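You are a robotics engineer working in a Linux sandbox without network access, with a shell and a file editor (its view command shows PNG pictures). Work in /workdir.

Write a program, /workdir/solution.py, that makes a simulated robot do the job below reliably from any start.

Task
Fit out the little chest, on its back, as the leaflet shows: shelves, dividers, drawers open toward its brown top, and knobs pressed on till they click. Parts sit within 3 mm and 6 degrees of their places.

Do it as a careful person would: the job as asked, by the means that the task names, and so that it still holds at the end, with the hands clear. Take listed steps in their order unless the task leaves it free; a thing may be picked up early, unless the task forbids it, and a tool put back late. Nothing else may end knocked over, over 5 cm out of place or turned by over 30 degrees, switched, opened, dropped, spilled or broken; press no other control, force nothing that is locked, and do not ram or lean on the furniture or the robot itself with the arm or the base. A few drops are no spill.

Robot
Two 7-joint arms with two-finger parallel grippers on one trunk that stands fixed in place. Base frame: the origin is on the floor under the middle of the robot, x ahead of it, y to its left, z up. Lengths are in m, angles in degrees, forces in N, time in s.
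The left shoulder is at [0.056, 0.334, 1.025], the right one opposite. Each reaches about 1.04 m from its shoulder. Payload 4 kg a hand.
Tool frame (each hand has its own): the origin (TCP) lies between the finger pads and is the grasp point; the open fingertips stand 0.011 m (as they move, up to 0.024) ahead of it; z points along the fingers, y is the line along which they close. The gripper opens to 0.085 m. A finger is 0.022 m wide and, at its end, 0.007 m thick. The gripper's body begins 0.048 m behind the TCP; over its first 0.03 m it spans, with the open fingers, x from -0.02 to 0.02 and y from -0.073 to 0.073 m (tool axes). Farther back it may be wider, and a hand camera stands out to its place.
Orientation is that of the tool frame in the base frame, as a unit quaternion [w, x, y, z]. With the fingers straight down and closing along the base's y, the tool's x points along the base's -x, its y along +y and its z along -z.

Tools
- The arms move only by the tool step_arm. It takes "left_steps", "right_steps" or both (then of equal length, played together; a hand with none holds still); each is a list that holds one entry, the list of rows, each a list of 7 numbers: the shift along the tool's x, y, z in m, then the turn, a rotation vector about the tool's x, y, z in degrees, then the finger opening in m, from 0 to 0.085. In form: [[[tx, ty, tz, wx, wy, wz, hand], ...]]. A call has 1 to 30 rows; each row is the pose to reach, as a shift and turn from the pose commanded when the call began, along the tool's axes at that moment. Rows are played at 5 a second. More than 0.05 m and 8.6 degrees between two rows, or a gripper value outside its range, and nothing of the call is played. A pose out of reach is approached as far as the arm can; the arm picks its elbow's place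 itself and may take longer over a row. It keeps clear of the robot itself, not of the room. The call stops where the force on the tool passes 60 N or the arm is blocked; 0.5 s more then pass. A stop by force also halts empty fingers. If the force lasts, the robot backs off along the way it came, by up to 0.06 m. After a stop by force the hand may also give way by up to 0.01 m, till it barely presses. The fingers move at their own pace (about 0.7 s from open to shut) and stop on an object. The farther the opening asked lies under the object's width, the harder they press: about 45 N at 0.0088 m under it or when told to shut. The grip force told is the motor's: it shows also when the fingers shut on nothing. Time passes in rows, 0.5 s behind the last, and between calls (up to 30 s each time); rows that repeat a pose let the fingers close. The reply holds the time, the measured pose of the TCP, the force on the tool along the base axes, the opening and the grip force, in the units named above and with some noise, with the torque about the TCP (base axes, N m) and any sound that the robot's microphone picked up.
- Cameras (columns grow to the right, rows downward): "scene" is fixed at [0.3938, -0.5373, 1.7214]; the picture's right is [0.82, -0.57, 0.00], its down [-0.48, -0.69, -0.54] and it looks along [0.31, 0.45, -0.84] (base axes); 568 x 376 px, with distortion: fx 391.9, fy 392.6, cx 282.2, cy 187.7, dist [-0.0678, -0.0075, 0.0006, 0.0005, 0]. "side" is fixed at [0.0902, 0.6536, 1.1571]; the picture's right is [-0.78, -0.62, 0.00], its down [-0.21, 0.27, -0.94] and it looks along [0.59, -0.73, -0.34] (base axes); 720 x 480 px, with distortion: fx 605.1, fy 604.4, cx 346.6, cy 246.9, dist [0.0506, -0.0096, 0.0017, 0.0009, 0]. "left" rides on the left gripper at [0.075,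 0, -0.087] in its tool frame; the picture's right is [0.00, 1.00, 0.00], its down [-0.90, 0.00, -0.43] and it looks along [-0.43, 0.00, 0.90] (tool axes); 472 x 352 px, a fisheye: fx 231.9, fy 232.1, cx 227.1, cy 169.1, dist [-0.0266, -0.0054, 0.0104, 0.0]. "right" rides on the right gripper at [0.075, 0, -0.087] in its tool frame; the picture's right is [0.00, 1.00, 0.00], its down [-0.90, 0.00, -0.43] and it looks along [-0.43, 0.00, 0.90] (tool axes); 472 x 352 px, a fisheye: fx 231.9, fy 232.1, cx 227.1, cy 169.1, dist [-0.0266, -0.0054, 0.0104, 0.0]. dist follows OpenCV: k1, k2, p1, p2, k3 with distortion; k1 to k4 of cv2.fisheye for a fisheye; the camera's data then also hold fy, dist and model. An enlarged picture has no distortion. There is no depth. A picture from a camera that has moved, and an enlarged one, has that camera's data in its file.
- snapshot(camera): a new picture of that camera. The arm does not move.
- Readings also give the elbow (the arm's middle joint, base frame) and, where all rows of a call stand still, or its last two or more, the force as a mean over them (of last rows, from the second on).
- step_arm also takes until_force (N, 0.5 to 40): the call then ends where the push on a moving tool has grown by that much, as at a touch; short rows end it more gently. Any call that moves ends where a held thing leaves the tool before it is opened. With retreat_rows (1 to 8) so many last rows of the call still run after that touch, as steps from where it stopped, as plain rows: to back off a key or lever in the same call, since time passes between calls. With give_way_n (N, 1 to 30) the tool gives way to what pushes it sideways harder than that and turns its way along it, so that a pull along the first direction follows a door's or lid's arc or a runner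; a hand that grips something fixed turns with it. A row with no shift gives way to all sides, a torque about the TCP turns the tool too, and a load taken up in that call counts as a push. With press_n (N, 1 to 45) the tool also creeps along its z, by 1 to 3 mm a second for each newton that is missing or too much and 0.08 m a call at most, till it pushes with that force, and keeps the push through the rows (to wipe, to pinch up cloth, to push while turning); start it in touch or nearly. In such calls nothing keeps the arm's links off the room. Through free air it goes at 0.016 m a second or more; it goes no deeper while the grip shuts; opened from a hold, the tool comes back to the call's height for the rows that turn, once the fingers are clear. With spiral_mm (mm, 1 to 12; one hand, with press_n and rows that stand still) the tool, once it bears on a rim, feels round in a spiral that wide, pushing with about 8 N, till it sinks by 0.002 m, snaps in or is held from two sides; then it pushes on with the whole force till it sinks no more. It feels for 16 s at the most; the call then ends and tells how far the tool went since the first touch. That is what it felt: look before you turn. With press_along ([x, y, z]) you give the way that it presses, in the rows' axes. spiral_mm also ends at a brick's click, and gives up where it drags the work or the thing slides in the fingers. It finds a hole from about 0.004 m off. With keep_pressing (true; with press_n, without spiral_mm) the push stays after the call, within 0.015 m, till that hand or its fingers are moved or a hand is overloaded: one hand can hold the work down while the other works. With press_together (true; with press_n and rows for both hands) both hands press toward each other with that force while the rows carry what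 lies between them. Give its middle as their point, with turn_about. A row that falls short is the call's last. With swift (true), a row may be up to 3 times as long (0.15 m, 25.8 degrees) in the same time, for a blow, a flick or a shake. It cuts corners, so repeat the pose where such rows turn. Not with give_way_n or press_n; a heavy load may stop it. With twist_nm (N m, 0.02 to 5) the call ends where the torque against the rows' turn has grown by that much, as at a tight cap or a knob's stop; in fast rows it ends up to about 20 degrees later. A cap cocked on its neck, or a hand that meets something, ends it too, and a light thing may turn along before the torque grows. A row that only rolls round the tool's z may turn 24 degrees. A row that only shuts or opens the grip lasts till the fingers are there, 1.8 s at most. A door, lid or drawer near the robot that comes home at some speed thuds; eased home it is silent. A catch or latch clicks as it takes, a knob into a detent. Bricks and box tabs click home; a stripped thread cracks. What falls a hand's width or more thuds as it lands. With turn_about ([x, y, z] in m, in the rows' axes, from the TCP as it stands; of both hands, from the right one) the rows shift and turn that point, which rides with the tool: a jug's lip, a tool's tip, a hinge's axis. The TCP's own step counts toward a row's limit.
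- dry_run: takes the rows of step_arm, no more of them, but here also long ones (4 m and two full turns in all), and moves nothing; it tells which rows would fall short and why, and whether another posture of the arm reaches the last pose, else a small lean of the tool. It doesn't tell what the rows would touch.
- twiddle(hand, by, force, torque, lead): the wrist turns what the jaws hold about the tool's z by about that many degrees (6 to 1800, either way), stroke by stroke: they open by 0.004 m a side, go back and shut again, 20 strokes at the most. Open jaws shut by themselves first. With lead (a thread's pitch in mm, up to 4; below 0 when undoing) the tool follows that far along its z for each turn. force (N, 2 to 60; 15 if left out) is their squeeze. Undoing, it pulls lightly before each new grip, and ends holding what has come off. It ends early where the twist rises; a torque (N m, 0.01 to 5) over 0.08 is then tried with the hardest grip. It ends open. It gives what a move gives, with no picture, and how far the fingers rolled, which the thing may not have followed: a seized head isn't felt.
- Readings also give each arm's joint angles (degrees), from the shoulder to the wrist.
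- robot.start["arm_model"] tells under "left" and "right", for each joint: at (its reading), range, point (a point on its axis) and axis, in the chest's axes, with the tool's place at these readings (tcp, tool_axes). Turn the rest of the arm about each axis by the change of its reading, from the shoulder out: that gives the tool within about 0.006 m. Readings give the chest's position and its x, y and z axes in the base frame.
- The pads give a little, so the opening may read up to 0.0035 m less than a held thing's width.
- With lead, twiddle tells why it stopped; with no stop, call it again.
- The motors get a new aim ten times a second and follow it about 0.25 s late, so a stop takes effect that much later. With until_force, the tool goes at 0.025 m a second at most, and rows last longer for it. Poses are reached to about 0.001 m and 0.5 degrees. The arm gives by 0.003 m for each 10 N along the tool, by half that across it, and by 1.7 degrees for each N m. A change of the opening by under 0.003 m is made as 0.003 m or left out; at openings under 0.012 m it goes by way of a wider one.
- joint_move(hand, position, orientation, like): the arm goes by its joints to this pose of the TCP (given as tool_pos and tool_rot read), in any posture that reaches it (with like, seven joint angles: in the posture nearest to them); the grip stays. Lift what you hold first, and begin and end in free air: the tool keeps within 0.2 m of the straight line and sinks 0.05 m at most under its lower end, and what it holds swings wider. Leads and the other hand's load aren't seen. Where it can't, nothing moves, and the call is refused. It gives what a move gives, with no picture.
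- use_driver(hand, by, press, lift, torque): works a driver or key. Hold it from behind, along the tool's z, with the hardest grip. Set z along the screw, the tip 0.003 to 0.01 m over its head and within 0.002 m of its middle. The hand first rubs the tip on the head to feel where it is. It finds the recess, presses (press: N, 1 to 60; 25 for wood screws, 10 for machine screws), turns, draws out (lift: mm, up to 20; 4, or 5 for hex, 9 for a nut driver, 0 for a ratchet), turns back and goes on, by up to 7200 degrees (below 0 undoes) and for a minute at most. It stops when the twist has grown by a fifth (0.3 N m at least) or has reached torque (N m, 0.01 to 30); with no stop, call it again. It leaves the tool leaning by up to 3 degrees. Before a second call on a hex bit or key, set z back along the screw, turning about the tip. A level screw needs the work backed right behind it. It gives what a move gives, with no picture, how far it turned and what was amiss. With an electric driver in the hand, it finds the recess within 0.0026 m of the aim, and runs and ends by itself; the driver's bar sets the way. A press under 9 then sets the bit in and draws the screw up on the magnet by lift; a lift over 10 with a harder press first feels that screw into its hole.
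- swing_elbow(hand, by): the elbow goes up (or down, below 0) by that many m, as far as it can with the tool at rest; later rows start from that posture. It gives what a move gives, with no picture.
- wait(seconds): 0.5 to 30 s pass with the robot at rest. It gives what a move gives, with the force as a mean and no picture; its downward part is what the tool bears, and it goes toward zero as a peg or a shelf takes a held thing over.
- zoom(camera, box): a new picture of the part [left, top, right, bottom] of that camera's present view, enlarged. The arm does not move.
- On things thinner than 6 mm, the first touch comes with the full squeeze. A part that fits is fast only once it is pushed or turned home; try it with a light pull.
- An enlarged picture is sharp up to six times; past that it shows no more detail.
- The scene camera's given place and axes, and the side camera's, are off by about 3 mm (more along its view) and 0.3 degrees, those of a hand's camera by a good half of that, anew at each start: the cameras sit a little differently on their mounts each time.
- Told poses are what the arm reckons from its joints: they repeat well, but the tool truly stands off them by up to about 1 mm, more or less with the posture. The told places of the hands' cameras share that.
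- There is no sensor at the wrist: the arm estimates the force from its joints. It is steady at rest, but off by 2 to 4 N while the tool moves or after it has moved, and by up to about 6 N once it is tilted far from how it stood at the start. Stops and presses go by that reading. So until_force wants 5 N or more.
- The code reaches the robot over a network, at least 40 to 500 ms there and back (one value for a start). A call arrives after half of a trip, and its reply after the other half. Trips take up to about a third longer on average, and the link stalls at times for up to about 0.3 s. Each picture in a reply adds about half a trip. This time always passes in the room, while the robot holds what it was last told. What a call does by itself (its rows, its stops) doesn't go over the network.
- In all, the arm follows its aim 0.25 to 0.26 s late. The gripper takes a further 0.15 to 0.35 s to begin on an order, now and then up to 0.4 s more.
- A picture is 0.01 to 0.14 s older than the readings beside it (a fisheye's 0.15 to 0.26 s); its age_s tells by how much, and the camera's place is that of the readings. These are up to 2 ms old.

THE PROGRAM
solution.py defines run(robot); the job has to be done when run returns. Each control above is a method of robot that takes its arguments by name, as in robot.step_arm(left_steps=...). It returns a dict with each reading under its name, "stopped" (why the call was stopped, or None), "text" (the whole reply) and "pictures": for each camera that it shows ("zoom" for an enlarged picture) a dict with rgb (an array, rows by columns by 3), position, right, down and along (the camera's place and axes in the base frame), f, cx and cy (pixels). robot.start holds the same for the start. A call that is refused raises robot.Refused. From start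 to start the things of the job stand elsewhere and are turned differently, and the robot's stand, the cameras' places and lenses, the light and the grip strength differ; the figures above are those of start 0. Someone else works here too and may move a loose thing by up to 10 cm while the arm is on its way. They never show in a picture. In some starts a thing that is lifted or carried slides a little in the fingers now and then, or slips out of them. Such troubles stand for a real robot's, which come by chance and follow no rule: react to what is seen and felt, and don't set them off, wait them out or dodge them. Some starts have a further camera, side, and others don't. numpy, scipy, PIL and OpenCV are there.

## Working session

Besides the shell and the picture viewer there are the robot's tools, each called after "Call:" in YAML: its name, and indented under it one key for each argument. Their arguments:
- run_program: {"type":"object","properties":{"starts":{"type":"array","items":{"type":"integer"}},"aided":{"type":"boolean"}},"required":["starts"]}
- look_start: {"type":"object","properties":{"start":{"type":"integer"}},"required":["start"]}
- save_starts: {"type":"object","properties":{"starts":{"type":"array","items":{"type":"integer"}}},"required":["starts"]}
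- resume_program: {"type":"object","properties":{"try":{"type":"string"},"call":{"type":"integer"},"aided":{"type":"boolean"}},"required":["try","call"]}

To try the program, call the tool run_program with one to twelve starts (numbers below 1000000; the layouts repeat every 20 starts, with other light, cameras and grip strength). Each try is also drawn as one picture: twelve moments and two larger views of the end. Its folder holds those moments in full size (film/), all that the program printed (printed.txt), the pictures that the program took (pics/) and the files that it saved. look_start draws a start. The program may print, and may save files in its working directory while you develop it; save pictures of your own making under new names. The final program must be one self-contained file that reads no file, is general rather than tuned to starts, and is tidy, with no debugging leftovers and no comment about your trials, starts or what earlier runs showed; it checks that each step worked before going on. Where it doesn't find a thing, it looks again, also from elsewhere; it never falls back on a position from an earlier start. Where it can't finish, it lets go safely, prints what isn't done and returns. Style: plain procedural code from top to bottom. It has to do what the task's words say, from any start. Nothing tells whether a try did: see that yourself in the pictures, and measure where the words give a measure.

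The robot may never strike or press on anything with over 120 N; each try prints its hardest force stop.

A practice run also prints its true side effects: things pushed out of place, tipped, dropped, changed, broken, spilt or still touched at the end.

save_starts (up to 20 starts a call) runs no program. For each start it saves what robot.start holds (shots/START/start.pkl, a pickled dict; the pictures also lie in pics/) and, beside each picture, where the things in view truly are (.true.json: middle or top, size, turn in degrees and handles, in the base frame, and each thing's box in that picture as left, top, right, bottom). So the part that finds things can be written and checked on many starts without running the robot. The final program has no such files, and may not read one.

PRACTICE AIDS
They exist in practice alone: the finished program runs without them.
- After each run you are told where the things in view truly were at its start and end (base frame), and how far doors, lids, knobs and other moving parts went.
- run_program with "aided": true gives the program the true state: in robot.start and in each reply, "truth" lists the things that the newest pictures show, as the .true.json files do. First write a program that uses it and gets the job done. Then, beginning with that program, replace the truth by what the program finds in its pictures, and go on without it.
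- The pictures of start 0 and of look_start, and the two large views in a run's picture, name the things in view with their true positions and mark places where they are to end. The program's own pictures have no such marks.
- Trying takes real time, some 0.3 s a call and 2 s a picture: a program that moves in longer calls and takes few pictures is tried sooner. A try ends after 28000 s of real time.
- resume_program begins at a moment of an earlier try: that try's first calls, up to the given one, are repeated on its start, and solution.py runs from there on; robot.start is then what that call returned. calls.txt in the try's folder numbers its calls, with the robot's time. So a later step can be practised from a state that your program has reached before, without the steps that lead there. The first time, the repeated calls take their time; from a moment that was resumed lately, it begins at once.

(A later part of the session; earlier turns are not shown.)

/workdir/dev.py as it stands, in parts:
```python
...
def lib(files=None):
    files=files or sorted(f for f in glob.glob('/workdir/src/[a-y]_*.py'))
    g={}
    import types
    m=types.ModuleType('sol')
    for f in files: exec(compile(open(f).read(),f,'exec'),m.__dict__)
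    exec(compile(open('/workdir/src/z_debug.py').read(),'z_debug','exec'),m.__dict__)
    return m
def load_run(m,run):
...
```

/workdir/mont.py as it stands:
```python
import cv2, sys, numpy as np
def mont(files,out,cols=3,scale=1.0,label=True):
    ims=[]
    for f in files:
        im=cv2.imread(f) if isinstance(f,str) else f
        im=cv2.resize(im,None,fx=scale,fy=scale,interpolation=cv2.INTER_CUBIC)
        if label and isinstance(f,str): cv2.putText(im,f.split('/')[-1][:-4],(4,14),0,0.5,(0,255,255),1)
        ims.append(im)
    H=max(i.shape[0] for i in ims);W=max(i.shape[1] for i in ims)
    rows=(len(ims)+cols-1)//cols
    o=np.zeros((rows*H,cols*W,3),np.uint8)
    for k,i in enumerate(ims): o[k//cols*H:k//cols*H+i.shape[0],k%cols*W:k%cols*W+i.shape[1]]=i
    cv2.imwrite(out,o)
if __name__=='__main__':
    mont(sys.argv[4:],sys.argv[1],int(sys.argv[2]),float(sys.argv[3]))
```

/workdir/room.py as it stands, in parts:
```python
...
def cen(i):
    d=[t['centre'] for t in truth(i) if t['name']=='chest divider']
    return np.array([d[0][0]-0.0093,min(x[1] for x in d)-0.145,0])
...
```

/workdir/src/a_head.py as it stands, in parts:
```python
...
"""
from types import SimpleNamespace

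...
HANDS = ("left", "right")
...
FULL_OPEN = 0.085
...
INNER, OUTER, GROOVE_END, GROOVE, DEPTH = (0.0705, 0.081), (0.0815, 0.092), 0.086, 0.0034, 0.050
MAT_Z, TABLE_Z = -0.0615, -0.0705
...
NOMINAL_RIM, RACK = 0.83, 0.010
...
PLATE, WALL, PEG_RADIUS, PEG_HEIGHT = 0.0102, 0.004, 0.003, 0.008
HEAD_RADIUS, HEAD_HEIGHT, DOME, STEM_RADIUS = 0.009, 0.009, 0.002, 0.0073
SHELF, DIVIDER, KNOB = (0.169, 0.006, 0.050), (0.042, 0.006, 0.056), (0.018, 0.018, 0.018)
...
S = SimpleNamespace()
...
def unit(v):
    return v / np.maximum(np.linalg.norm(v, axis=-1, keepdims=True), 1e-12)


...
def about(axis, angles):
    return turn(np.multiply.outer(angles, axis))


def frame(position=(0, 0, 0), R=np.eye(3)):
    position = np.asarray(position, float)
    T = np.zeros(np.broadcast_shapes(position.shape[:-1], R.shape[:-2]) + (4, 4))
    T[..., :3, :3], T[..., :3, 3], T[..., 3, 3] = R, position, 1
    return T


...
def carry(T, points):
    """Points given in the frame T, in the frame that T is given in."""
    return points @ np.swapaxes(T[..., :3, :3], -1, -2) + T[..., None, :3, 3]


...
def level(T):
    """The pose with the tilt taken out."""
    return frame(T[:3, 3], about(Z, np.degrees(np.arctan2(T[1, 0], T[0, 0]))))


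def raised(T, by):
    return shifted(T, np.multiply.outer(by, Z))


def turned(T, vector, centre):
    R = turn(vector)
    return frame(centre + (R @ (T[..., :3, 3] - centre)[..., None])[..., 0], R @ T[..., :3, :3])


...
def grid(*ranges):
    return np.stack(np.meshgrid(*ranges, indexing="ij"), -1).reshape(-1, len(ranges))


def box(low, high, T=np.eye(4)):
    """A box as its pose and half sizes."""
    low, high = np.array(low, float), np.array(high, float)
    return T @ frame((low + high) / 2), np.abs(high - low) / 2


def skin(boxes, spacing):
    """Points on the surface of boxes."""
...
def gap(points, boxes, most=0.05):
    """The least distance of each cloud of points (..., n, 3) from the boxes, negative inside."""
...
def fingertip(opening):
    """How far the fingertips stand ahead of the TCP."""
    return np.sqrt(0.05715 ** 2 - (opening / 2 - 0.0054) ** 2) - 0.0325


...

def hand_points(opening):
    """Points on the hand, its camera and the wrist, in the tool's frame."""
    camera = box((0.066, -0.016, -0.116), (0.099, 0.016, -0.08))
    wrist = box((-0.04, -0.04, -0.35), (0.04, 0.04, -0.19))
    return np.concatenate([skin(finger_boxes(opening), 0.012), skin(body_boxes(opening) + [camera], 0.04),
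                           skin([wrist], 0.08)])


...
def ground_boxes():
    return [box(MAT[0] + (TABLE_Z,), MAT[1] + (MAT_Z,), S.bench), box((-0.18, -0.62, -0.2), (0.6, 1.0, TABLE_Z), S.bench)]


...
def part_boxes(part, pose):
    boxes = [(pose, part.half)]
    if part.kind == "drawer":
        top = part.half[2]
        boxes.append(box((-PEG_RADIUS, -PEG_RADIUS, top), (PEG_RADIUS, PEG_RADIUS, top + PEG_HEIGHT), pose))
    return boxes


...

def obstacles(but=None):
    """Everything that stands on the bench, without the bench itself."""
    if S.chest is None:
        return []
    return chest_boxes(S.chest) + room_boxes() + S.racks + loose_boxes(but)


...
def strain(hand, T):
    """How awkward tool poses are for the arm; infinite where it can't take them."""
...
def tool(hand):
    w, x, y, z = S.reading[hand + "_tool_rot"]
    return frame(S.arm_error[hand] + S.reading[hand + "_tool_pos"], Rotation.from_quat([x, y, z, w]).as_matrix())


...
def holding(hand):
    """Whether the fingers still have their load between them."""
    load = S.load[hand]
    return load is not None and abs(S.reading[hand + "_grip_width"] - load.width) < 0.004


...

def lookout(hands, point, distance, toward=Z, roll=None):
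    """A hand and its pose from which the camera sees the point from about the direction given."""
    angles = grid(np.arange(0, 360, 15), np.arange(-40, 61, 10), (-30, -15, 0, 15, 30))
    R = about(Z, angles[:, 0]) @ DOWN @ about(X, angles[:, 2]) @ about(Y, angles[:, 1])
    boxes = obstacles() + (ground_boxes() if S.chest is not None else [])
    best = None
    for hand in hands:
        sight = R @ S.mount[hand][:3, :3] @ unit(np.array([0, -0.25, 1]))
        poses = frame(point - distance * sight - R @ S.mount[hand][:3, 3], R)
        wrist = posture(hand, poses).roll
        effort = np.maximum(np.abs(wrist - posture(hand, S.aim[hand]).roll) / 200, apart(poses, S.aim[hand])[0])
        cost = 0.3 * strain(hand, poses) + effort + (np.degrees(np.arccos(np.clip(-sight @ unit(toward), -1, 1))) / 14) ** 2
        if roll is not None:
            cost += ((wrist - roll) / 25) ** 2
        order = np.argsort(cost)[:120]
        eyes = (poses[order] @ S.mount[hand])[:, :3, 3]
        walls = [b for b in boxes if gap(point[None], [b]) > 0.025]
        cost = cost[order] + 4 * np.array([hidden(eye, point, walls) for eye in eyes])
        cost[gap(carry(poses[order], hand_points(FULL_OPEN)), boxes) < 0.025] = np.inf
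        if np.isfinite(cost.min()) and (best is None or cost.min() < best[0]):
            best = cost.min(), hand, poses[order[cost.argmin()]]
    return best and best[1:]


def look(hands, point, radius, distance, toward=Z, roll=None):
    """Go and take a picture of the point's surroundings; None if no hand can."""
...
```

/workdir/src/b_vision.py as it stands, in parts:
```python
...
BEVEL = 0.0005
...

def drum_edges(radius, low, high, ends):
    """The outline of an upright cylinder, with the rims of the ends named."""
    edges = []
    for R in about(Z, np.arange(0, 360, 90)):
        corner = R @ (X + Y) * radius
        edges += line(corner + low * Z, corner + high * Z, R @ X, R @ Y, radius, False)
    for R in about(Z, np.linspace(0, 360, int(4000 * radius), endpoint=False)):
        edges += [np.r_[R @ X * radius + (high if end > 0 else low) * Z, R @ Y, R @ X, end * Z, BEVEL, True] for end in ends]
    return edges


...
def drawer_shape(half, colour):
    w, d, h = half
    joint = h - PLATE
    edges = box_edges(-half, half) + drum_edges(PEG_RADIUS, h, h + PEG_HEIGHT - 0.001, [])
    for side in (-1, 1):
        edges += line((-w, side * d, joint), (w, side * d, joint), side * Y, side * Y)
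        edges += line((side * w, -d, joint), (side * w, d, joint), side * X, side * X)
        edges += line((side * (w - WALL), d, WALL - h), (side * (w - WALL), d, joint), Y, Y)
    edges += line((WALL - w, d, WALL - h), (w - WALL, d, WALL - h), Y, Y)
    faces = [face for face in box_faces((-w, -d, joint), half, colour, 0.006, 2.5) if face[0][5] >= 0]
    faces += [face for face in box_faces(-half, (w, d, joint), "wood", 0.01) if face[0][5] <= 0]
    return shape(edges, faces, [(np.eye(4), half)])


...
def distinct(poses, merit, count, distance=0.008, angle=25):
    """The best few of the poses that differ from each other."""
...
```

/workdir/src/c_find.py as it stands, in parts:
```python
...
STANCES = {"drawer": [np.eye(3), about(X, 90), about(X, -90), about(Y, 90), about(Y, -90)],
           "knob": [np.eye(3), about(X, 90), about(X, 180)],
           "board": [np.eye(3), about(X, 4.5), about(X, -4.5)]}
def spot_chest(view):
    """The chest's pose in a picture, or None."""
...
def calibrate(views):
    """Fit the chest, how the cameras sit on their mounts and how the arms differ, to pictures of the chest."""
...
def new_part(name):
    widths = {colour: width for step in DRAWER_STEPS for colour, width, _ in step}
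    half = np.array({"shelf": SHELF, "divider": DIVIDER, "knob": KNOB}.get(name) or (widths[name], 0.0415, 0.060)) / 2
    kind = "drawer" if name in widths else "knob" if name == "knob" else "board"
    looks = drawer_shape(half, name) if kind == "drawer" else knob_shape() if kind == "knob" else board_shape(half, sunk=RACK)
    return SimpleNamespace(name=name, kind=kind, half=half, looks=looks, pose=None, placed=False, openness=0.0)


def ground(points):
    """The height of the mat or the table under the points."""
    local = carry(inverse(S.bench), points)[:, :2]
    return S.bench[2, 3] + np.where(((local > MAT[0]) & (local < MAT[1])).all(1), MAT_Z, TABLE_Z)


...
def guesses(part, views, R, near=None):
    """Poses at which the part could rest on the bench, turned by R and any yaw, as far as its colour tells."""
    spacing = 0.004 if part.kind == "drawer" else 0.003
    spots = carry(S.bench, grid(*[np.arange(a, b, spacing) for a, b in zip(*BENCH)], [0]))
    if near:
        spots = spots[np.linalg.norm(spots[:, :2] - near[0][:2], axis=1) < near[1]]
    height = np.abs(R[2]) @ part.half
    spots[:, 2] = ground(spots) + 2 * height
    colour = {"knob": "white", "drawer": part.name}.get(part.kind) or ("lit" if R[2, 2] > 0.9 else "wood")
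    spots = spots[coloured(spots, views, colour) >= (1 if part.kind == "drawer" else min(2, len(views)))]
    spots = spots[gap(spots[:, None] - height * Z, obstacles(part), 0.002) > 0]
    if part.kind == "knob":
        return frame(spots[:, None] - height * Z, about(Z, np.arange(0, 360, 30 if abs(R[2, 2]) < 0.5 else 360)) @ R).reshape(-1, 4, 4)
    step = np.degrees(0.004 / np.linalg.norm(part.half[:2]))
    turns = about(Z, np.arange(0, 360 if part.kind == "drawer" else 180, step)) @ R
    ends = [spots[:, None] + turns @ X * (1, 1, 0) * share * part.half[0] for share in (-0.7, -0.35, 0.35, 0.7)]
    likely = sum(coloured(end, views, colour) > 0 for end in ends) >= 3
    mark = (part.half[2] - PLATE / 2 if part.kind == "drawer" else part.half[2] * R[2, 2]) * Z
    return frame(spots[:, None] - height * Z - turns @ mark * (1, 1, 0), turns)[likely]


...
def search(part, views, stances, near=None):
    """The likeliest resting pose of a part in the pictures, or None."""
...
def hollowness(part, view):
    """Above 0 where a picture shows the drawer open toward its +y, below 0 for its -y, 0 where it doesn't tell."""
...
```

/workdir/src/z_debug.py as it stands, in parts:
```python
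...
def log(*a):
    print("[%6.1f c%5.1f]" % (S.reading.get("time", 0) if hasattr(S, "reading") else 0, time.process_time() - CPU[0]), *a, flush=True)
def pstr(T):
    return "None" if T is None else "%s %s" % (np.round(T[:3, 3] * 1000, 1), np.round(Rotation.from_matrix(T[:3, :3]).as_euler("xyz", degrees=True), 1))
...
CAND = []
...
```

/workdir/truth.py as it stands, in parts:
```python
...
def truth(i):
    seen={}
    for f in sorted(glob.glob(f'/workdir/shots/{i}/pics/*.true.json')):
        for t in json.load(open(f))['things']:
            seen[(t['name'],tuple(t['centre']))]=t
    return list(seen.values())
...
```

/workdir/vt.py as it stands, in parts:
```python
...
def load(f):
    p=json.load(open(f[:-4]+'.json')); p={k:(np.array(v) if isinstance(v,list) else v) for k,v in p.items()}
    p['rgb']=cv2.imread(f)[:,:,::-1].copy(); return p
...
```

View /workdir/v/a.png

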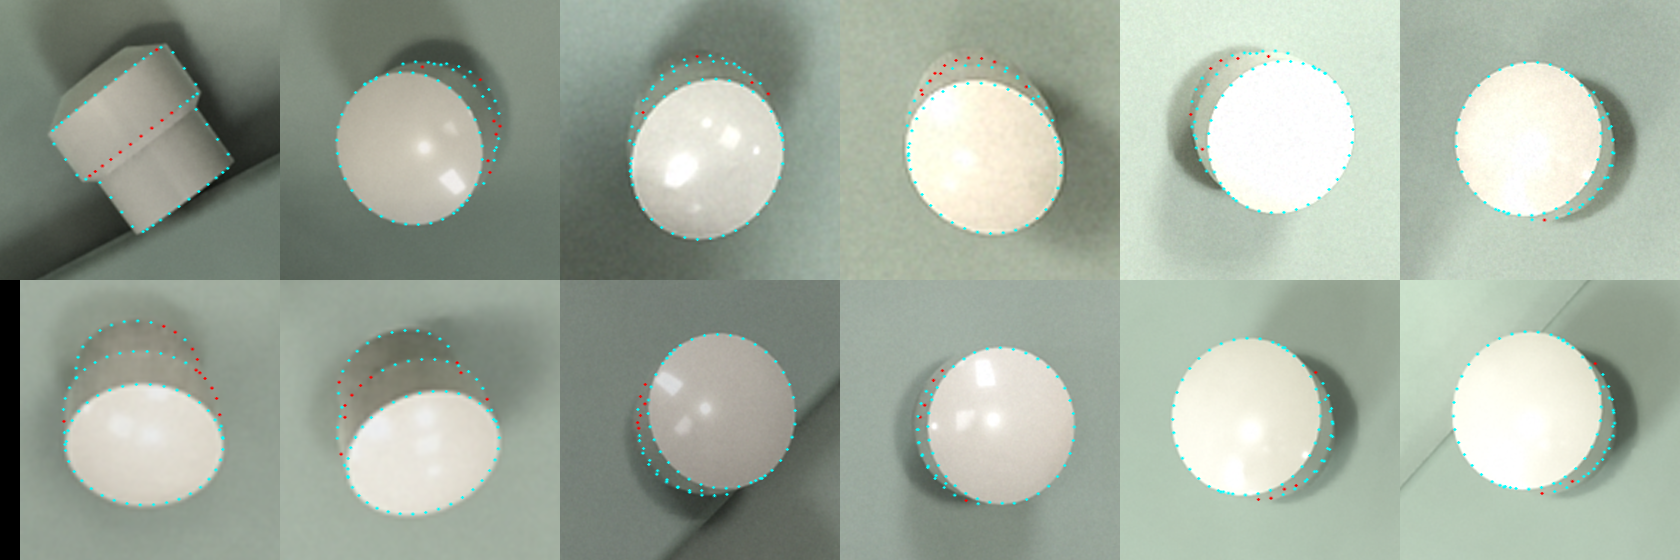

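```bash
cd /workdir && python3 - <<'EOF'
s=open('src/a_head.py').read()
s=s.replace('0.009, 0.009, 0.002, 0.0073','0.009, 0.009, 0.0024, 0.0073')
s=s.replace('''def lookout(hands, point, distance, toward=Z, roll=None):
    """A hand and its pose from which the camera sees the point from about the direction given."""''','''def lookout(hands, point, distance, toward, roll):
    """A hand and its pose from which the camera sees the point from about one of the directions given."""''')
s=s.replace('''        cost = 0.3 * strain(hand, poses) + effort + (np.degrees(np.arccos(np.clip(-sight @ unit(toward), -1, 1))) / 14) ** 2
''','''        askew = np.degrees(np.arccos(np.clip(-sight @ unit(np.atleast_2d(toward)).T, -1, 1))).min(1)
        cost = 0.3 * strain(hand, poses) + 1.5 * effort + (askew / 14) ** 2
''')
s=s.replace('''def hand_points(opening):
    """Points on the hand, its camera and the wrist, in the tool's frame."""''','''@lru_cache(None)
def hand_points(opening):
    """Points on the hand, its camera and the wrist, in the tool's frame."""''')
s=s.replace('from types import','from functools import lru_cache\nfrom types import')
s=s.replace('''def obstacles(but=None):''','''def obstacles(but=None):''')
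s=s.replace('''    if part.kind == "drawer":
        top = part.half[2]''','''    if part.kind == "knob":
        boxes = [(pose @ frame(R=R), part.half * (1, 0.42, 1)) for R in about(Z, np.arange(0, 180, 45))]
    if part.kind == "drawer":
        top = part.half[2]''')
open('src/a_head.py','w').write(s)
s=open('src/b_vision.py').read()
s=s.replace('def drum_edges(radius, low, high, ends):','def drum_edges(radius, low, high, ends, bevel=0.0002):').replace('end * Z, BEVEL, True]','end * Z, bevel, True]')
s=s.replace('drum_edges(PEG_RADIUS, h, h + PEG_HEIGHT - 0.001, [])','drum_edges(PEG_RADIUS, h, h + PEG_HEIGHT, (1,), 0.0012)')
s=s.replace('int(4000 * radius)','int(12 + 3000 * radius)')
open('src/b_vision.py','w').write(s)
EOF
cat >> src/c_find.py <<'EOF'


def squared(part, pose):
    """The pose of a knob with its y level, since any turn about its axis is the same; other poses as they are."""
    if part.kind != "knob":
        return pose
    z = pose[:3, 2]
    y = unit(np.cross(Z, z) if abs(z[2]) < 0.9 else np.cross(z, X))
    return frame(pose[:3, 3], np.c_[np.cross(y, z), y, z])


def corners(part, pose, margin=0.0):
    return carry(pose, grid(*[(-1, 1)] * 3) * (part.half + margin))


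def side_hands(point):
    return HANDS if point[1] > S.bench[1, 3] else HANDS[::-1]


def find_chest():
    """Find the chest, calibrate both hands' cameras on it, and return the pictures taken on the way."""
    for hand, spot in (("left", (0.63, 0.0)), ("right", (0.63, -0.1)), ("left", (0.7, 0.2)), ("right", (0.7, -0.3))):
        first = look([hand], np.r_[spot, NOMINAL_RIM - 0.03], 0.24, 0.4, Z - 0.3 * X)
        S.chest = first and spot_chest(first)
        if S.chest is not None:
            break
    else:
        return None
    S.bench = frame(S.chest[:3, 3])
    for slant in (0.0, 0.25):
        close, wide = [], [first]
        for hand, side in (("left", 1), ("right", -1)):
            for turn_, roll in enumerate((130, -20)):
                close.append(look([hand], S.chest[:3, 3] - 0.01 * Z, 0.13, 0.27, Z - slant * X, side * roll))
                wide.append(look_over(hand, turn_))
        if all(close) and calibrate(close):
            S.aim = {hand: tool(hand) for hand in HANDS}
            return [view for view in wide if view]
    return None


def look_over(hand, round_):
    """A picture of one side of the bench, from another direction in each round."""
    spot, radius, distance = ((0.02, 0.27), 0.21, 0.34) if hand == "left" else ((0.05, -0.33), 0.26, 0.39)
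    slant = [(-0.1, -0.35), (-0.25, 0.3), (0.15, 0.0), (-0.4, -0.1), (0.1, 0.35)][round_ % 5]
    return look([hand], carry(S.bench, np.array([(*spot, -0.05)]))[0], radius, distance,
                (slant[0], slant[1] * (1 if hand == "left" else -1), 1))


def take_stock(views, names):
    """Search the pictures for the parts with these names whose places aren't known."""
    for name in names:
        for part in S.parts:
            if part.name == name and part.pose is None:
                pose = search(part, views, STANCES[part.kind])
                if pose is None:
                    break
                part.pose = squared(part, pose)
                if part.kind == "board" and not part.handled:
                    foot = level(part.pose) @ frame(-part.half[2] * Z)
                    S.racks.append(box((-part.half[0] - 0.016, -0.026, 0), (part.half[0] + 0.016, 0.026, RACK), foot))


def inspect(part):
    """Take a close look at a loose part, to know its pose well and a drawer's open side; False if it isn't there."""
    spot, size = part.pose[:3, 3].copy(), np.linalg.norm(part.half)
    for reach, side in ((0.025, (1, -1)), (0.13, (1, -1)), (0.025, (1,)), (0.025, (-1,))):
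        known = part.pose is not None
        if not known and reach < 0.1:
            return False
        if known and reach > 0.1:
            continue
        if known and part.kind != "knob" and abs(part.pose[2, 1]) < 0.7:
            across, along = part.pose[:3, 1], part.pose[:3, 0] * (0.3 if part.kind == "board" else 0)
            toward = [Z + 0.7 * s * across + t * along for s in side for t in (-1, 1)]
        else:
            toward = about(Z, np.arange(0, 360, 30)) @ (Z + (0.65 if known else 0.3) * X)
        view = look(side_hands(spot)[:1], spot, size + reach, 0.16 + size + reach, toward) or look(HANDS, spot, size + reach, 0.2 + size, toward)
        pose = view and search(part, [view], STANCES[part.kind], (spot, reach + PLATE + part.half[2]))
        part.pose = None if pose is None else squared(part, pose)
        log_part("inspect", part)  #DBG
        if pose is None:
            continue
        spot = pose[:3, 3]
        hollow = hollowness(part, view) if part.kind == "drawer" else 1
        if hollow < 0:
            part.pose = part.pose @ frame(R=about(Z, 180))
        if abs(hollow) > 0.08 and reach < 0.1:
            return True
    return False
EOF
sed -i 's/pose=None, placed=False, openness=0.0/pose=None, placed=False, handled=False/' src/c_find.py
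cat > src/d_plan.py <<'EOF'


# ---------------------------------------------------------------- choosing how to hold a part

def tool_frame(tip, closing, back, width):
    """The tool's pose with its fingertips' middle at a point, closing along one direction and reaching in from another."""
    return frame(tip + back * fingertip(width), np.c_[np.cross(closing, -back), closing, -back])


@lru_cache(None)
def grasps(name):
    """Ways to hold a part, in its frame: the tool's pose as it grips, its pose once the part is free, the width, a cost."""
    part = next(part for part in S.parts if part.name == name)
    half, ways = part.half, []
    if part.kind == "knob":
        axes = about(Z, np.arange(0, 360, 15)) @ Y
    else:
        axes = [side * axis for axis in (X, Y) for side in (-1, 1) if axis @ half < 0.04]
    for closing in axes:
        width = 2 * (HEAD_RADIUS if part.kind == "knob" else np.abs(closing) @ half)
        for quarter, tilt in grid(range(0, 360, 90), (-35, -25, -16, -8, 0, 8, 16, 25, 35, 45)):
            out, next_out, back = about(closing, np.array([0, 90, tilt]) + quarter) @ Z
            deep, long = (half[0], half[0]) if part.kind == "knob" else (np.abs(out) @ half, np.abs(next_out) @ half)
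            inset = deep if part.kind == "knob" else min(0.007, deep)
            room = 2 * min(deep, long if tilt == 45 else deep) - inset - 0.001
            if part.kind != "knob" and tilt == 45:
                room = 2 * min(deep, long) - min(0.007, deep, long) - 0.001
            bite = min(0.004 if part.kind == "knob" else 0.008, (room - 0.011 * np.sin(np.radians(abs(tilt)))) / np.cos(np.radians(tilt)))
            if part.kind == "knob":
                shifts = [0]
            elif tilt == 45:
                shifts = [long - min(0.007, long)]
            else:
                shifts = [0, -0.4 * long, 0.4 * long] if long > 0.05 or part.name == "divider" else [0]
            for shift in shifts:
                anchor = out * (deep - inset) + next_out * shift
                pose = tool_frame(anchor - back * bite, closing, back, width)
                cost = (abs(tilt) / 30) ** 2 + 0.8 * (shift != 0) + 2 * (width > 0.07) + 3 * (quarter != 0)
                for roll in (0, -5, 5, -9, 9, -13, 13) if part.kind == "board" and quarter == 0 and width < 0.01 else (0,):
                    ways.append((turned(pose, roll * X, anchor), pose, width, cost + (roll / 7) ** 2, width > 0.01 and part.kind == "board"))
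    if part.kind == "drawer":
        for yaw, tilt in grid(range(0, 360, 20), (-45, -35, -25, 25, 35, 45)):
            closing = about(Z, yaw) @ Y
            back = about(closing, tilt) @ Z
            up = unit(Z - back * back[2])
            pose = tool_frame((half[2] + 0.0008) * Z + 0.0015 * unit(back * (1, 1, 0)) + 0.011 * up, closing, back, 2 * PEG_RADIUS)
            ways.append((pose, pose, 2 * PEG_RADIUS, 6.0, True))
    gripping, holding_, width, cost, makeshift = map(np.array, zip(*ways))
    return SimpleNamespace(gripping=gripping, holding=holding_, width=width, cost=cost, makeshift=makeshift)


def clearance(poses, openings, boxes, most=0.008):
    """How far the hand stays from the boxes at each pose."""
    room = np.zeros(len(poses))
    for opening in np.unique(openings):
        for chunk in np.array_split(np.flatnonzero(openings == opening), 1 + len(poses) // 500):
            room[chunk] = gap(carry(poses[chunk], hand_points(opening)), boxes, most)
    return room


def open_for(width):
    return np.minimum(width + 0.014, FULL_OPEN)


def taking_cost(hand, part, poses, tools, widths):
    """The cost of each grasp (columns) on the part at each of the poses (rows), for taking it up or setting it down."""
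    tools, widths = poses[:, None] @ tools, np.broadcast_to(widths, (len(poses), len(widths)))
    cost = strain(hand, raised(tools, 0.012)) + np.where(np.abs(tools[..., 2, 1]) < 0.42, (tools[..., 2, 1] / 0.25) ** 2, np.inf)
    able = np.isfinite(cost)
    floor = clearance(tools[able], widths[able], ground_boxes())
    cost[able] += np.where(floor > 0.0002, 0, np.inf)
    able = np.isfinite(cost)
    room = np.minimum(*(clearance(raised(tools[able], up), open_for(widths[able]), obstacles(part)) for up in (0, 0.025)))
    cost[able] += np.where(room > 0.001, ((0.008 - room) / 0.004) ** 2, np.inf)
    return cost


def spare_height(part, tools, widths):
    """How far above its place the fingers have to let the part go, to keep clear of its neighbours."""
    spare = np.full(len(tools), np.inf)
    for height in np.arange(0, {"divider": 0.0021, "knob": 0.0001}.get(part.name, 0.031), 0.002):
        left = np.flatnonzero(np.isinf(spare))
        spare[left[clearance(raised(tools[left], height), widths[left] + 0.006, obstacles(part)) > 0.0015]] = height
    return spare


def fitting_cost(hand, part, goals, ways):
    """The cost of each grasp (columns) for fitting the part at each of the goals (rows)."""
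    tools = goals[:, None] @ ways.holding
    cost = np.maximum(strain(hand, tools), strain(hand, raised(tools, entry_height(part) + HOVER)))
    eye = (tools @ S.mount[hand])[..., :3, 3] - raised(goals, part.half[2])[:, None, :3, 3]
    cost += (np.maximum(np.degrees(np.arccos(unit(eye)[..., 2])) - 45, 0) / 8) ** 2 + np.where(ways.makeshift, np.inf, 0)
    cost += np.where(tools[..., 2, 2] < -0.8, 0, np.inf)
    able = np.isfinite(cost)
    cost[able] += spare_height(part, tools[able], np.broadcast_to(ways.width, cost.shape)[able]) / 0.015
    return cost


HOVER = 0.02


def entry_height(part):
    """How far above its place a part first meets the chest or the peg."""
    return {"knob": PEG_HEIGHT, "divider": DIVIDER[2]}.get(part.name, DEPTH)


def alike_poses(part, goal):
    """The poses in which the part sits at its goal as well."""
    return goal @ frame(R=about(Z, np.arange(0, 360, {"knob": 15, "board": 180, "drawer": 360}[part.kind])))


def resting_places(part):
    """Poses in which the part could be set down on free spots of the mat."""
    spots = carry(S.bench, grid(np.arange(-0.11, 0.13, 0.02), np.arange(-0.38, 0.39, 0.02), [MAT_Z + 0.008]))
    room = gap(spots[:, None], obstacles(part), 0.1) - 0.1 * np.abs(spots[:, 0] - 0.55)
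    places = []
    for side in (-1, 1):
        mine = side * (spots[:, 1] - S.bench[1, 3]) > 0
        for spot in distinct(frame(spots[mine]), room[mine], 3, 0.07):
            for R in STANCES[part.kind][:1 if part.kind == "board" else None]:
                middle = spot[:3, 3] + (np.abs(R[2]) @ part.half - 0.008) * Z
                places += list(frame(middle, about(Z, np.arange(0, 360, 30)) @ R))
    places = np.array(places)
    points = carry(places, skin([(np.eye(4), part.half)], 0.012))
    on_mat = np.ptp(ground(points.reshape(-1, 3)).reshape(len(places), -1), axis=1) == 0
    return places[on_mat & (gap(points, obstacles(part)) > 0.012)]


def plan(part, goal):
    """The hand, the grasp and the target for a part's next move: its goal, or else a spot on the mat from which it goes better."""
    ways, goals = grasps(part.name), alike_poses(part, goal)
    take = {hand: taking_cost(hand, part, part.pose[None], ways.gripping, ways.width)[0] + ways.cost for hand in HANDS}
    targets, ending = goals, {hand: fitting_cost(hand, part, goals, ways) for hand in HANDS}
    if min((take[hand] + ending[hand]).min() for hand in HANDS) > 12:
        places = resting_places(part)
        there = {hand: taking_cost(hand, part, places, ways.holding, ways.width) for hand in HANDS}
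        onward = dict(ending)
        for _ in range(3):
            rest = np.min([(there[hand] + ways.cost + onward[hand].min(0)).min(1) for hand in HANDS], 0)
            onward = {hand: np.r_[ending[hand], there[hand] + rest[:, None] + 5] for hand in HANDS}
        targets, ending = np.r_[goals, places], onward
    totals = np.array([take[hand] + ending[hand] for hand in HANDS])
    if not np.isfinite(totals.min()):
        return None
    h, target, way = np.unravel_index(totals.argmin(), totals.shape)
    return SimpleNamespace(hand=HANDS[h], gripping=ways.gripping[way], holding=ways.holding[way], width=ways.width[way],
                           target=targets[target], final=target < len(goals), cost=totals.min())


def seat(name, place):
    """A board's or a drawer's pose in the chest's frame."""
    if name == "divider":
        return frame((*place, -DIVIDER[2] / 2))
    return frame((*place, -SHELF[2] / 2 if name == "shelf" else 0.03 - DEPTH), about(Z, -90))
EOF
cat >> src/z_debug.py <<'EOF'
def log_part(what, part):
    log(what, part.name, pstr(part.pose), [(round(float(b), 2), round(float(l), 2)) for _, _, b, l in CAND[-6:]]); CAND.clear()
EOF
cat > plantest.py <<'EOF'
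from dev import *
m=lib(); S=m.S; X,Y,Z=np.eye(3)
V,d=load_run(m,'006_start16')
for s in map(int,sys.argv[1:]):
    st=pickle.load(open(f'shots/{s}/start.pkl','rb')); T=truth(s)
    S.shoulder={h:np.array(st['chest position'])+st['arm_model'][h]['point'][1] for h in m.HANDS}
    S.chest=S.bench=m.frame(cen(s)+[0,0,.8305]); S.parts=[]; S.racks=[]
    for t in T:
        name=t['name'].split()[0] if 'little' in t['name'] else t['name'].split()[1]
        p=m.new_part(name); R=m.about(Z,t['yaw']+(90 if name=='divider' else 0))
        if t['tilt']>60: R=R@m.about(X,90)
        p.pose=m.squared(p,m.frame(np.array(t['centre'])-R[:,2]*.004*(p.kind=='drawer'),R)); S.parts.append(p)
        if p.kind=='board': S.racks.append(m.box((-p.half[0]-.016,-.026,0),(p.half[0]+.016,.026,m.RACK),p.pose@m.frame(-p.half[2]*Z)))
    jobs=[('shelf',S.chest@m.seat('shelf',p)) for p in m.SHELF_PLACES]+[('divider',S.chest@m.seat('divider',p)) for p in m.DIVIDER_PLACES]
    D=[(c,S.chest@m.seat(c,p)) for step in m.DRAWER_STEPS for c,_,p in step]; jobs+=D+[('knob',m.raised(g,.039)) for _,g in D]
    out=[]; t0=time.time(); used=set()
    for name,goal in jobs:
        c=[p for p in S.parts if p.name==name and not p.placed]
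        if not c: continue
        part=min(c,key=lambda p:abs(p.pose[1,3]-goal[1,3])) if name!='knob' else max(c,key=lambda p:p.pose[1,3]*np.sign(goal[1,3]-S.chest[1,3]+1e-3))
        txt=name[:3]+':'
        for k in range(4):
            pl=m.plan(part,goal)
            if pl is None: txt+='NONE!!'; break
            g=part.pose@pl.gripping; e=pl.target@pl.holding
            txt+='%s%.0f/t%.0f,%.0f/w%.0f'%(pl.hand[0],pl.cost,np.degrees(np.arccos(min(1,-g[2,2]))),np.degrees(np.arccos(min(1,-e[2,2]))),pl.width*1000)
            if pl.final: txt+='/s%.0f'%(1000*m.spare_height(part,e[None],np.array([pl.width]))[0]); break
            part.pose=m.squared(part,pl.target); txt+='>>'
        part.pose=goal; part.placed=True; out.append(txt)
    print(s,np.round(cen(s)[:2],2),'%.0fs'%(time.time()-t0),' '.join(out),flush=True)
EOF
(python3 plantest.py 0 1 2 3 4 5 6 7 8 9 > /tmp/o1 2>&1 &  python3 plantest.py 10 11 12 13 14 15 16 17 18 19 > /tmp/o2 2>&1; wait); cat /tmp/o1 /tmp/o2
```

```text
0 [0.68 0.  ] 15s she:l2/t16,16/w6/s0 she:l5/t15,8/w6/s0 div:l1/t16,16/w6/s0 div:l1/t16,16/w6/s0 div:l0/t8,8/w6/s0 red:r7/t16,16/w42>>l1/t8,8/w48/s8 yel:r2/t16,16/w48/s20 blu:r2/t8,8/w48/s18 gre:r3/t8,8/w76/s6 pin:r2/t8,8/w42/s18 pur:r15/t35,35/w6>>r1/t0,0/w42/s16 kno:l1/t8,8/w18/s0 kno:l1/t16,16/w18/s0 kno:r1/t8,8/w18/s0 kno:NONE!! kno:r0/t8,8/w18/s0
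1 [ 0.68 -0.05] 8s she:l3/t25,25/w6/s0 she:l4/t18,16/w6/s0 div:r1/t16,16/w6/s0 div:l1/t16,16/w6/s0 div:l1/t16,16/w6/s0 red:r2/t16,16/w48/s10 yel:l4/t25,25/w48/s20 blu:r2/t8,8/w48/s18 gre:r2/t8,8/w42/s18 pin:r1/t0,0/w42/s16 pur:r10/t25,25/w42>>r1/t0,0/w42/s16 kno:l1/t16,16/w18/s0 kno:l2/t16,16/w18/s0 kno:r0/t8,8/w18/s0 kno:r0/t8,8/w18/s0 kno:r0/t0,0/w18/s0
2 [0.63 0.05] 11s she:l0/t0,0/w6/s0 she:l1/t5,0/w6/s0 div:l0/t8,8/w6/s0 div:l0/t8,8/w6/s0 div:l0/t0,0/w6/s0 red:r3/t25,25/w42/s12 yel:l1/t8,8/w42/s10 blu:r1/t8,8/w48/s18 gre:r2/t8,8/w42/s18 pin:r1/t0,0/w42/s16 pur:r13/t25,25/w6>>r1/t0,0/w42/s16 kno:l0/t0,0/w18/s0 kno:l0/t8,8/w18/s0 kno:r0/t8,8/w18/s0 kno:l0/t0,0/w18/s0 kno:r0/t0,0/w18/s0
3 [ 0.58 -0.05] 21s she:l0/t0,0/w6/s0 she:l0/t0,0/w6/s0 div:r0/t0,0/w6/s0 div:l0/t8,8/w6/s0 div:l0/t0,0/w6/s0 red:r1/t0,0/w42/s8 yel:r1/t0,0/w42/s8 blu:r1/t0,0/w42/s8 gre:r2/t0,0/w42/s16 pin:r1/t0,0/w42/s16 pur:r1/t0,0/w42/s16 kno:l1/t8,8/w18/s0 kno:r10/t35,35/w18>>r0/t0,0/w18/s0 kno:r0/t8,8/w18/s0 kno:l0/t0,0/w18/s0 kno:r0/t0,0/w18/s0
4 [0.68 0.  ] 6s she:l2/t16,16/w6/s0 she:l4/t18,16/w6/s0 div:l1/t16,16/w6/s0 div:l1/t16,16/w6/s0 div:l0/t8,8/w6/s0 red:r3/t25,25/w48/s10 yel:l2/t16,16/w48/s20 blu:r2/t8,8/w48/s18 gre:r3/t16,16/w76/s8 pin:r2/t8,8/w42/s18 pur:r3/t25,25/w42/s20 kno:l0/t8,8/w18/s0 kno:l1/t16,16/w18/s0 kno:r0/t8,8/w18/s0 kno:l0/t8,8/w18/s0 kno:r0/t8,8/w18/s0
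5 [0.63 0.05] 32s she:l0/t0,0/w6/s0 she:l1/t0,0/w6/s0 div:l0/t8,8/w6/s0 div:l0/t8,8/w6/s0 div:l0/t0,0/w6/s0 red:r2/t16,16/w48/s10 yel:l1/t8,8/w42/s10 blu:r2/t8,8/w42/s10 gre:r24/t0,0/w76>>l13/t65,25/w76>>l1/t0,0/w42/s16 pin:r1/t0,0/w42/s16 pur:l13/t25,25/w6>>r1/t0,0/w42/s16 kno:l9/t35,35/w18>>l0/t0,0/w18/s0 kno:r10/t35,35/w18>>l0/t8,8/w18/s0 kno:r0/t8,8/w18/s0 kno:l0/t0,0/w18/s0 kno:r0/t0,0/w18/s0
6 [0.58 0.  ] 12s she:l0/t0,0/w6/s0 she:l0/t0,0/w6/s0 div:l0/t8,8/w6/s0 div:l0/t0,0/w6/s0 div:l0/t0,0/w6/s0 red:r1/t8,8/w48/s8 yel:l1/t0,0/w42/s8 blu:r1/t0,0/w42/s8 gre:r1/t0,0/w42/s16 pin:r1/t0,0/w42/s16 pur:r1/t0,0/w42/s16 kno:l0/t0,0/w18/s0 kno:l0/t0,0/w18/s0 kno:r0/t8,8/w18/s0 kno:l0/t0,0/w18/s0 kno:r0/t0,0/w18/s0
7 [0.68 0.1 ] 14s she:l1/t8,8/w6/s0 she:l3/t9,0/w6/s0 div:l0/t8,8/w6/s0 div:l0/t8,8/w6/s0 div:l0/t0,0/w6/s0 red:r5/t35,35/w48/s12 yel:l2/t16,16/w42/s10 blu:r3/t16,16/w48/s20 gre:r5/t25,25/w76/s10 pin:l1/t8,8/w42/s18 pur:r6/t35,35/w42/s22 kno:l0/t8,8/w18/s0 kno:l0/t8,8/w18/s0 kno:r1/t16,16/w18/s0 kno:l10/t25,25/w18>>l0/t0,0/w18/s0 kno:r1/t8,8/w18/s0
8 [0.63 0.1 ] 9s she:l0/t0,0/w6/s0 she:l1/t0,0/w6/s0 div:l0/t0,0/w6/s0 div:l0/t0,0/w6/s0 div:l0/t0,0/w6/s0 red:r5/t35,35/w42/s12 yel:l1/t0,0/w42/s8 blu:l1/t8,8/w42/s10 gre:r4/t16,16/w76/s8 pin:l1/t0,0/w42/s16 pur:r3/t16,16/w42/s20 kno:l0/t0,0/w18/s0 kno:l0/t0,0/w18/s0 kno:r0/t8,8/w18/s0 kno:l5/t16,16/w18/s0 kno:r0/t8,8/w18/s0
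9 [ 0.68 -0.05] 6s she:l3/t25,25/w6/s0 she:l4/t18,16/w6/s0 div:r1/t16,16/w6/s0 div:l1/t16,16/w6/s0 div:l1/t16,16/w6/s0 red:r4/t16,16/w48/s10 yel:r3/t25,25/w42/s12 blu:r2/t8,8/w48/s18 gre:r2/t8,8/w42/s18 pin:r1/t0,0/w42/s16 pur:r4/t25,25/w42/s20 kno:l1/t16,16/w18/s0 kno:l1/t16,16/w18/s0 kno:r0/t8,8/w18/s0 kno:l0/t8,8/w18/s0 kno:r0/t0,0/w18/s0
10 [0.63 0.05] 19s she:l0/t0,0/w6/s0 she:l1/t5,0/w6/s0 div:l0/t8,8/w6/s0 div:l0/t8,8/w6/s0 div:l0/t0,0/w6/s0 red:r19/t0,0/w48>>l11/t55,35/w48>>l0/t0,0/w48/s6 yel:l1/t0,0/w42/s8 blu:r1/t8,8/w42/s10 gre:r2/t8,8/w42/s18 pin:r1/t0,0/w42/s16 pur:r7/t16,16/w42>>r1/t0,0/w42/s16 kno:l0/t0,0/w18/s0 kno:l0/t8,8/w18/s0 kno:r0/t8,8/w18/s0 kno:l0/t0,0/w18/s0 kno:r0/t0,0/w18/s0
11 [0.68 0.05] 6s she:l2/t9,8/w6/s0 she:l3/t12,8/w6/s0 div:l1/t16,16/w6/s0 div:l0/t8,8/w6/s0 div:l0/t8,8/w6/s0 red:r10/t25,25/w48/s10 yel:l2/t8,8/w48/s18 blu:r2/t16,16/w48/s20 gre:r4/t25,25/w42/s20 pin:r2/t8,8/w42/s18 pur:r4/t25,25/w42/s20 kno:l0/t8,8/w18/s0 kno:l1/t8,8/w18/s0 kno:r1/t16,16/w18/s0 kno:l0/t0,0/w18/s0 kno:r1/t16,16/w18/s0
12 [0.63 0.  ] 16s she:l0/t8,8/w6/s0 she:l1/t5,0/w6/s0 div:l1/t8,8/w6/s0 div:l0/t8,8/w6/s0 div:l0/t0,0/w6/s0 red:l1/t8,8/w48/s8 yel:l1/t8,8/w42/s10 blu:r1/t8,8/w42/s10 gre:r2/t8,8/w42/s18 pin:r1/t0,0/w42/s16 pur:r5/t25,25/w42/s20 kno:l0/t0,0/w18/s0 kno:l0/t8,8/w18/s0 kno:NONE!! kno:l0/t0,0/w18/s0 kno:r0/t8,8/w18/s0
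13 [ 0.58 -0.1 ] 12s she:l0/t8,8/w6/s0 she:l0/t0,0/w6/s0 div:r0/t0,0/w6/s0 div:r0/t0,0/w6/s0 div:l0/t8,8/w6/s0 red:r1/t0,0/w42/s8 yel:r1/t8,8/w42/s10 blu:r1/t0,0/w42/s8 gre:r1/t0,0/w42/s16 pin:r1/t0,0/w42/s16 pur:r2/t8,8/w42/s18 kno:l0/t0,0/w18/s0 kno:l0/t8,8/w18/s0 kno:r0/t0,0/w18/s0 kno:l0/t0,0/w18/s0 kno:r0/t0,0/w18/s0
14 [0.63 0.1 ] 17s she:l0/t0,0/w6/s0 she:l1/t0,0/w6/s0 div:l0/t8,8/w6/s0 div:l0/t0,0/w6/s0 div:l0/t0,0/w6/s0 red:l1/t8,8/w48/s8 yel:l1/t0,0/w42/s8 blu:l1/t8,8/w42/s10 gre:r3/t16,16/w42/s20 pin:l1/t0,0/w42/s16 pur:r14/t25,25/w6>>l1/t0,0/w42/s16 kno:l0/t0,0/w18/s0 kno:l14/t45,45/w18>>l0/t0,0/w18/s0 kno:r0/t8,8/w18/s0 kno:l0/t0,0/w18/s0 kno:r0/t8,8/w18/s0
15 [ 0.63 -0.05] 25s she:l1/t8,8/w6/s0 she:l1/t9,8/w6/s0 div:r0/t8,8/w6/s0 div:l1/t8,8/w6/s0 div:l0/t8,8/w6/s0 red:r6/t8,8/w48>>l1/t8,8/w48/s8 yel:l2/t16,16/w42/s10 blu:r1/t0,0/w42/s8 gre:r1/t0,0/w42/s16 pin:r1/t0,0/w42/s16 pur:r3/t25,25/w42/s20 kno:NONE!! kno:r0/t8,8/w18/s0 kno:r0/t0,0/w18/s0 kno:NONE!! kno:r0/t0,0/w18/s0
16 [ 0.58 -0.1 ] 18s she:l0/t8,8/w6/s0 she:l0/t0,0/w6/s0 div:r0/t0,0/w6/s0 div:r0/t0,0/w6/s0 div:l0/t8,8/w6/s0 red:r19/t0,0/w48>>r10/t65,25/w48>>r1/t0,0/w42/s8 yel:r1/t8,8/w48/s18 blu:r1/t0,0/w42/s8 gre:r1/t0,0/w42/s16 pin:r1/t0,0/w42/s16 pur:r1/t8,8/w42/s18 kno:l0/t8,8/w18/s0 kno:r0/t0,0/w18/s0 kno:r0/t0,0/w18/s0 kno:r0/t0,0/w18/s0 kno:r0/t0,0/w18/s0
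17 [ 0.63 -0.1 ] 10s she:l1/t16,16/w6/s0 she:l1/t9,8/w6/s0 div:r0/t8,8/w6/s0 div:r0/t8,8/w6/s0 div:l1/t8,8/w6/s0 red:r1/t8,8/w48/s8 yel:r1/t0,0/w42/s8 blu:r1/t0,0/w42/s8 gre:r1/t0,0/w42/s16 pin:r1/t0,0/w42/s16 pur:r13/t25,25/w6>>r1/t0,0/w42/s16 kno:l1/t8,8/w18/s0 kno:l1/t16,16/w18/s0 kno:r0/t0,0/w18/s0 kno:r0/t0,0/w18/s0 kno:r0/t0,0/w18/s0
18 [0.68 0.  ] 6s she:l2/t16,16/w6/s0 she:l3/t12,8/w6/s0 div:l1/t16,16/w6/s0 div:l1/t16,16/w6/s0 div:l0/t8,8/w6/s0 red:r5/t35,35/w42/s12 yel:r2/t16,16/w48/s20 blu:r2/t8,8/w48/s18 gre:r2/t16,16/w42/s20 pin:r2/t8,8/w42/s18 pur:r3/t25,25/w42/s20 kno:l0/t8,8/w18/s0 kno:l1/t16,16/w18/s0 kno:r1/t8,8/w18/s0 kno:l0/t8,8/w18/s0 kno:r0/t8,8/w18/s0
19 [ 0.68 -0.1 ] 6s she:l4/t25,25/w6/s0 she:l5/t26,25/w6/s0 div:r1/t8,8/w6/s0 div:r1/t16,16/w6/s0 div:l1/t16,16/w6/s0 red:r3/t25,25/w42/s12 yel:l4/t25,25/w48/s20 blu:r2/t8,8/w48/s18 gre:r2/t8,8/w42/s18 pin:r1/t0,0/w42/s16 pur:r4/t25,25/w42/s20 kno:l1/t16,16/w18/s0 kno:r0/t8,8/w18/s0 kno:r0/t8,8/w18/s0 kno:r0/t8,8/w18/s0 kno:r0/t0,0/w18/s0
```

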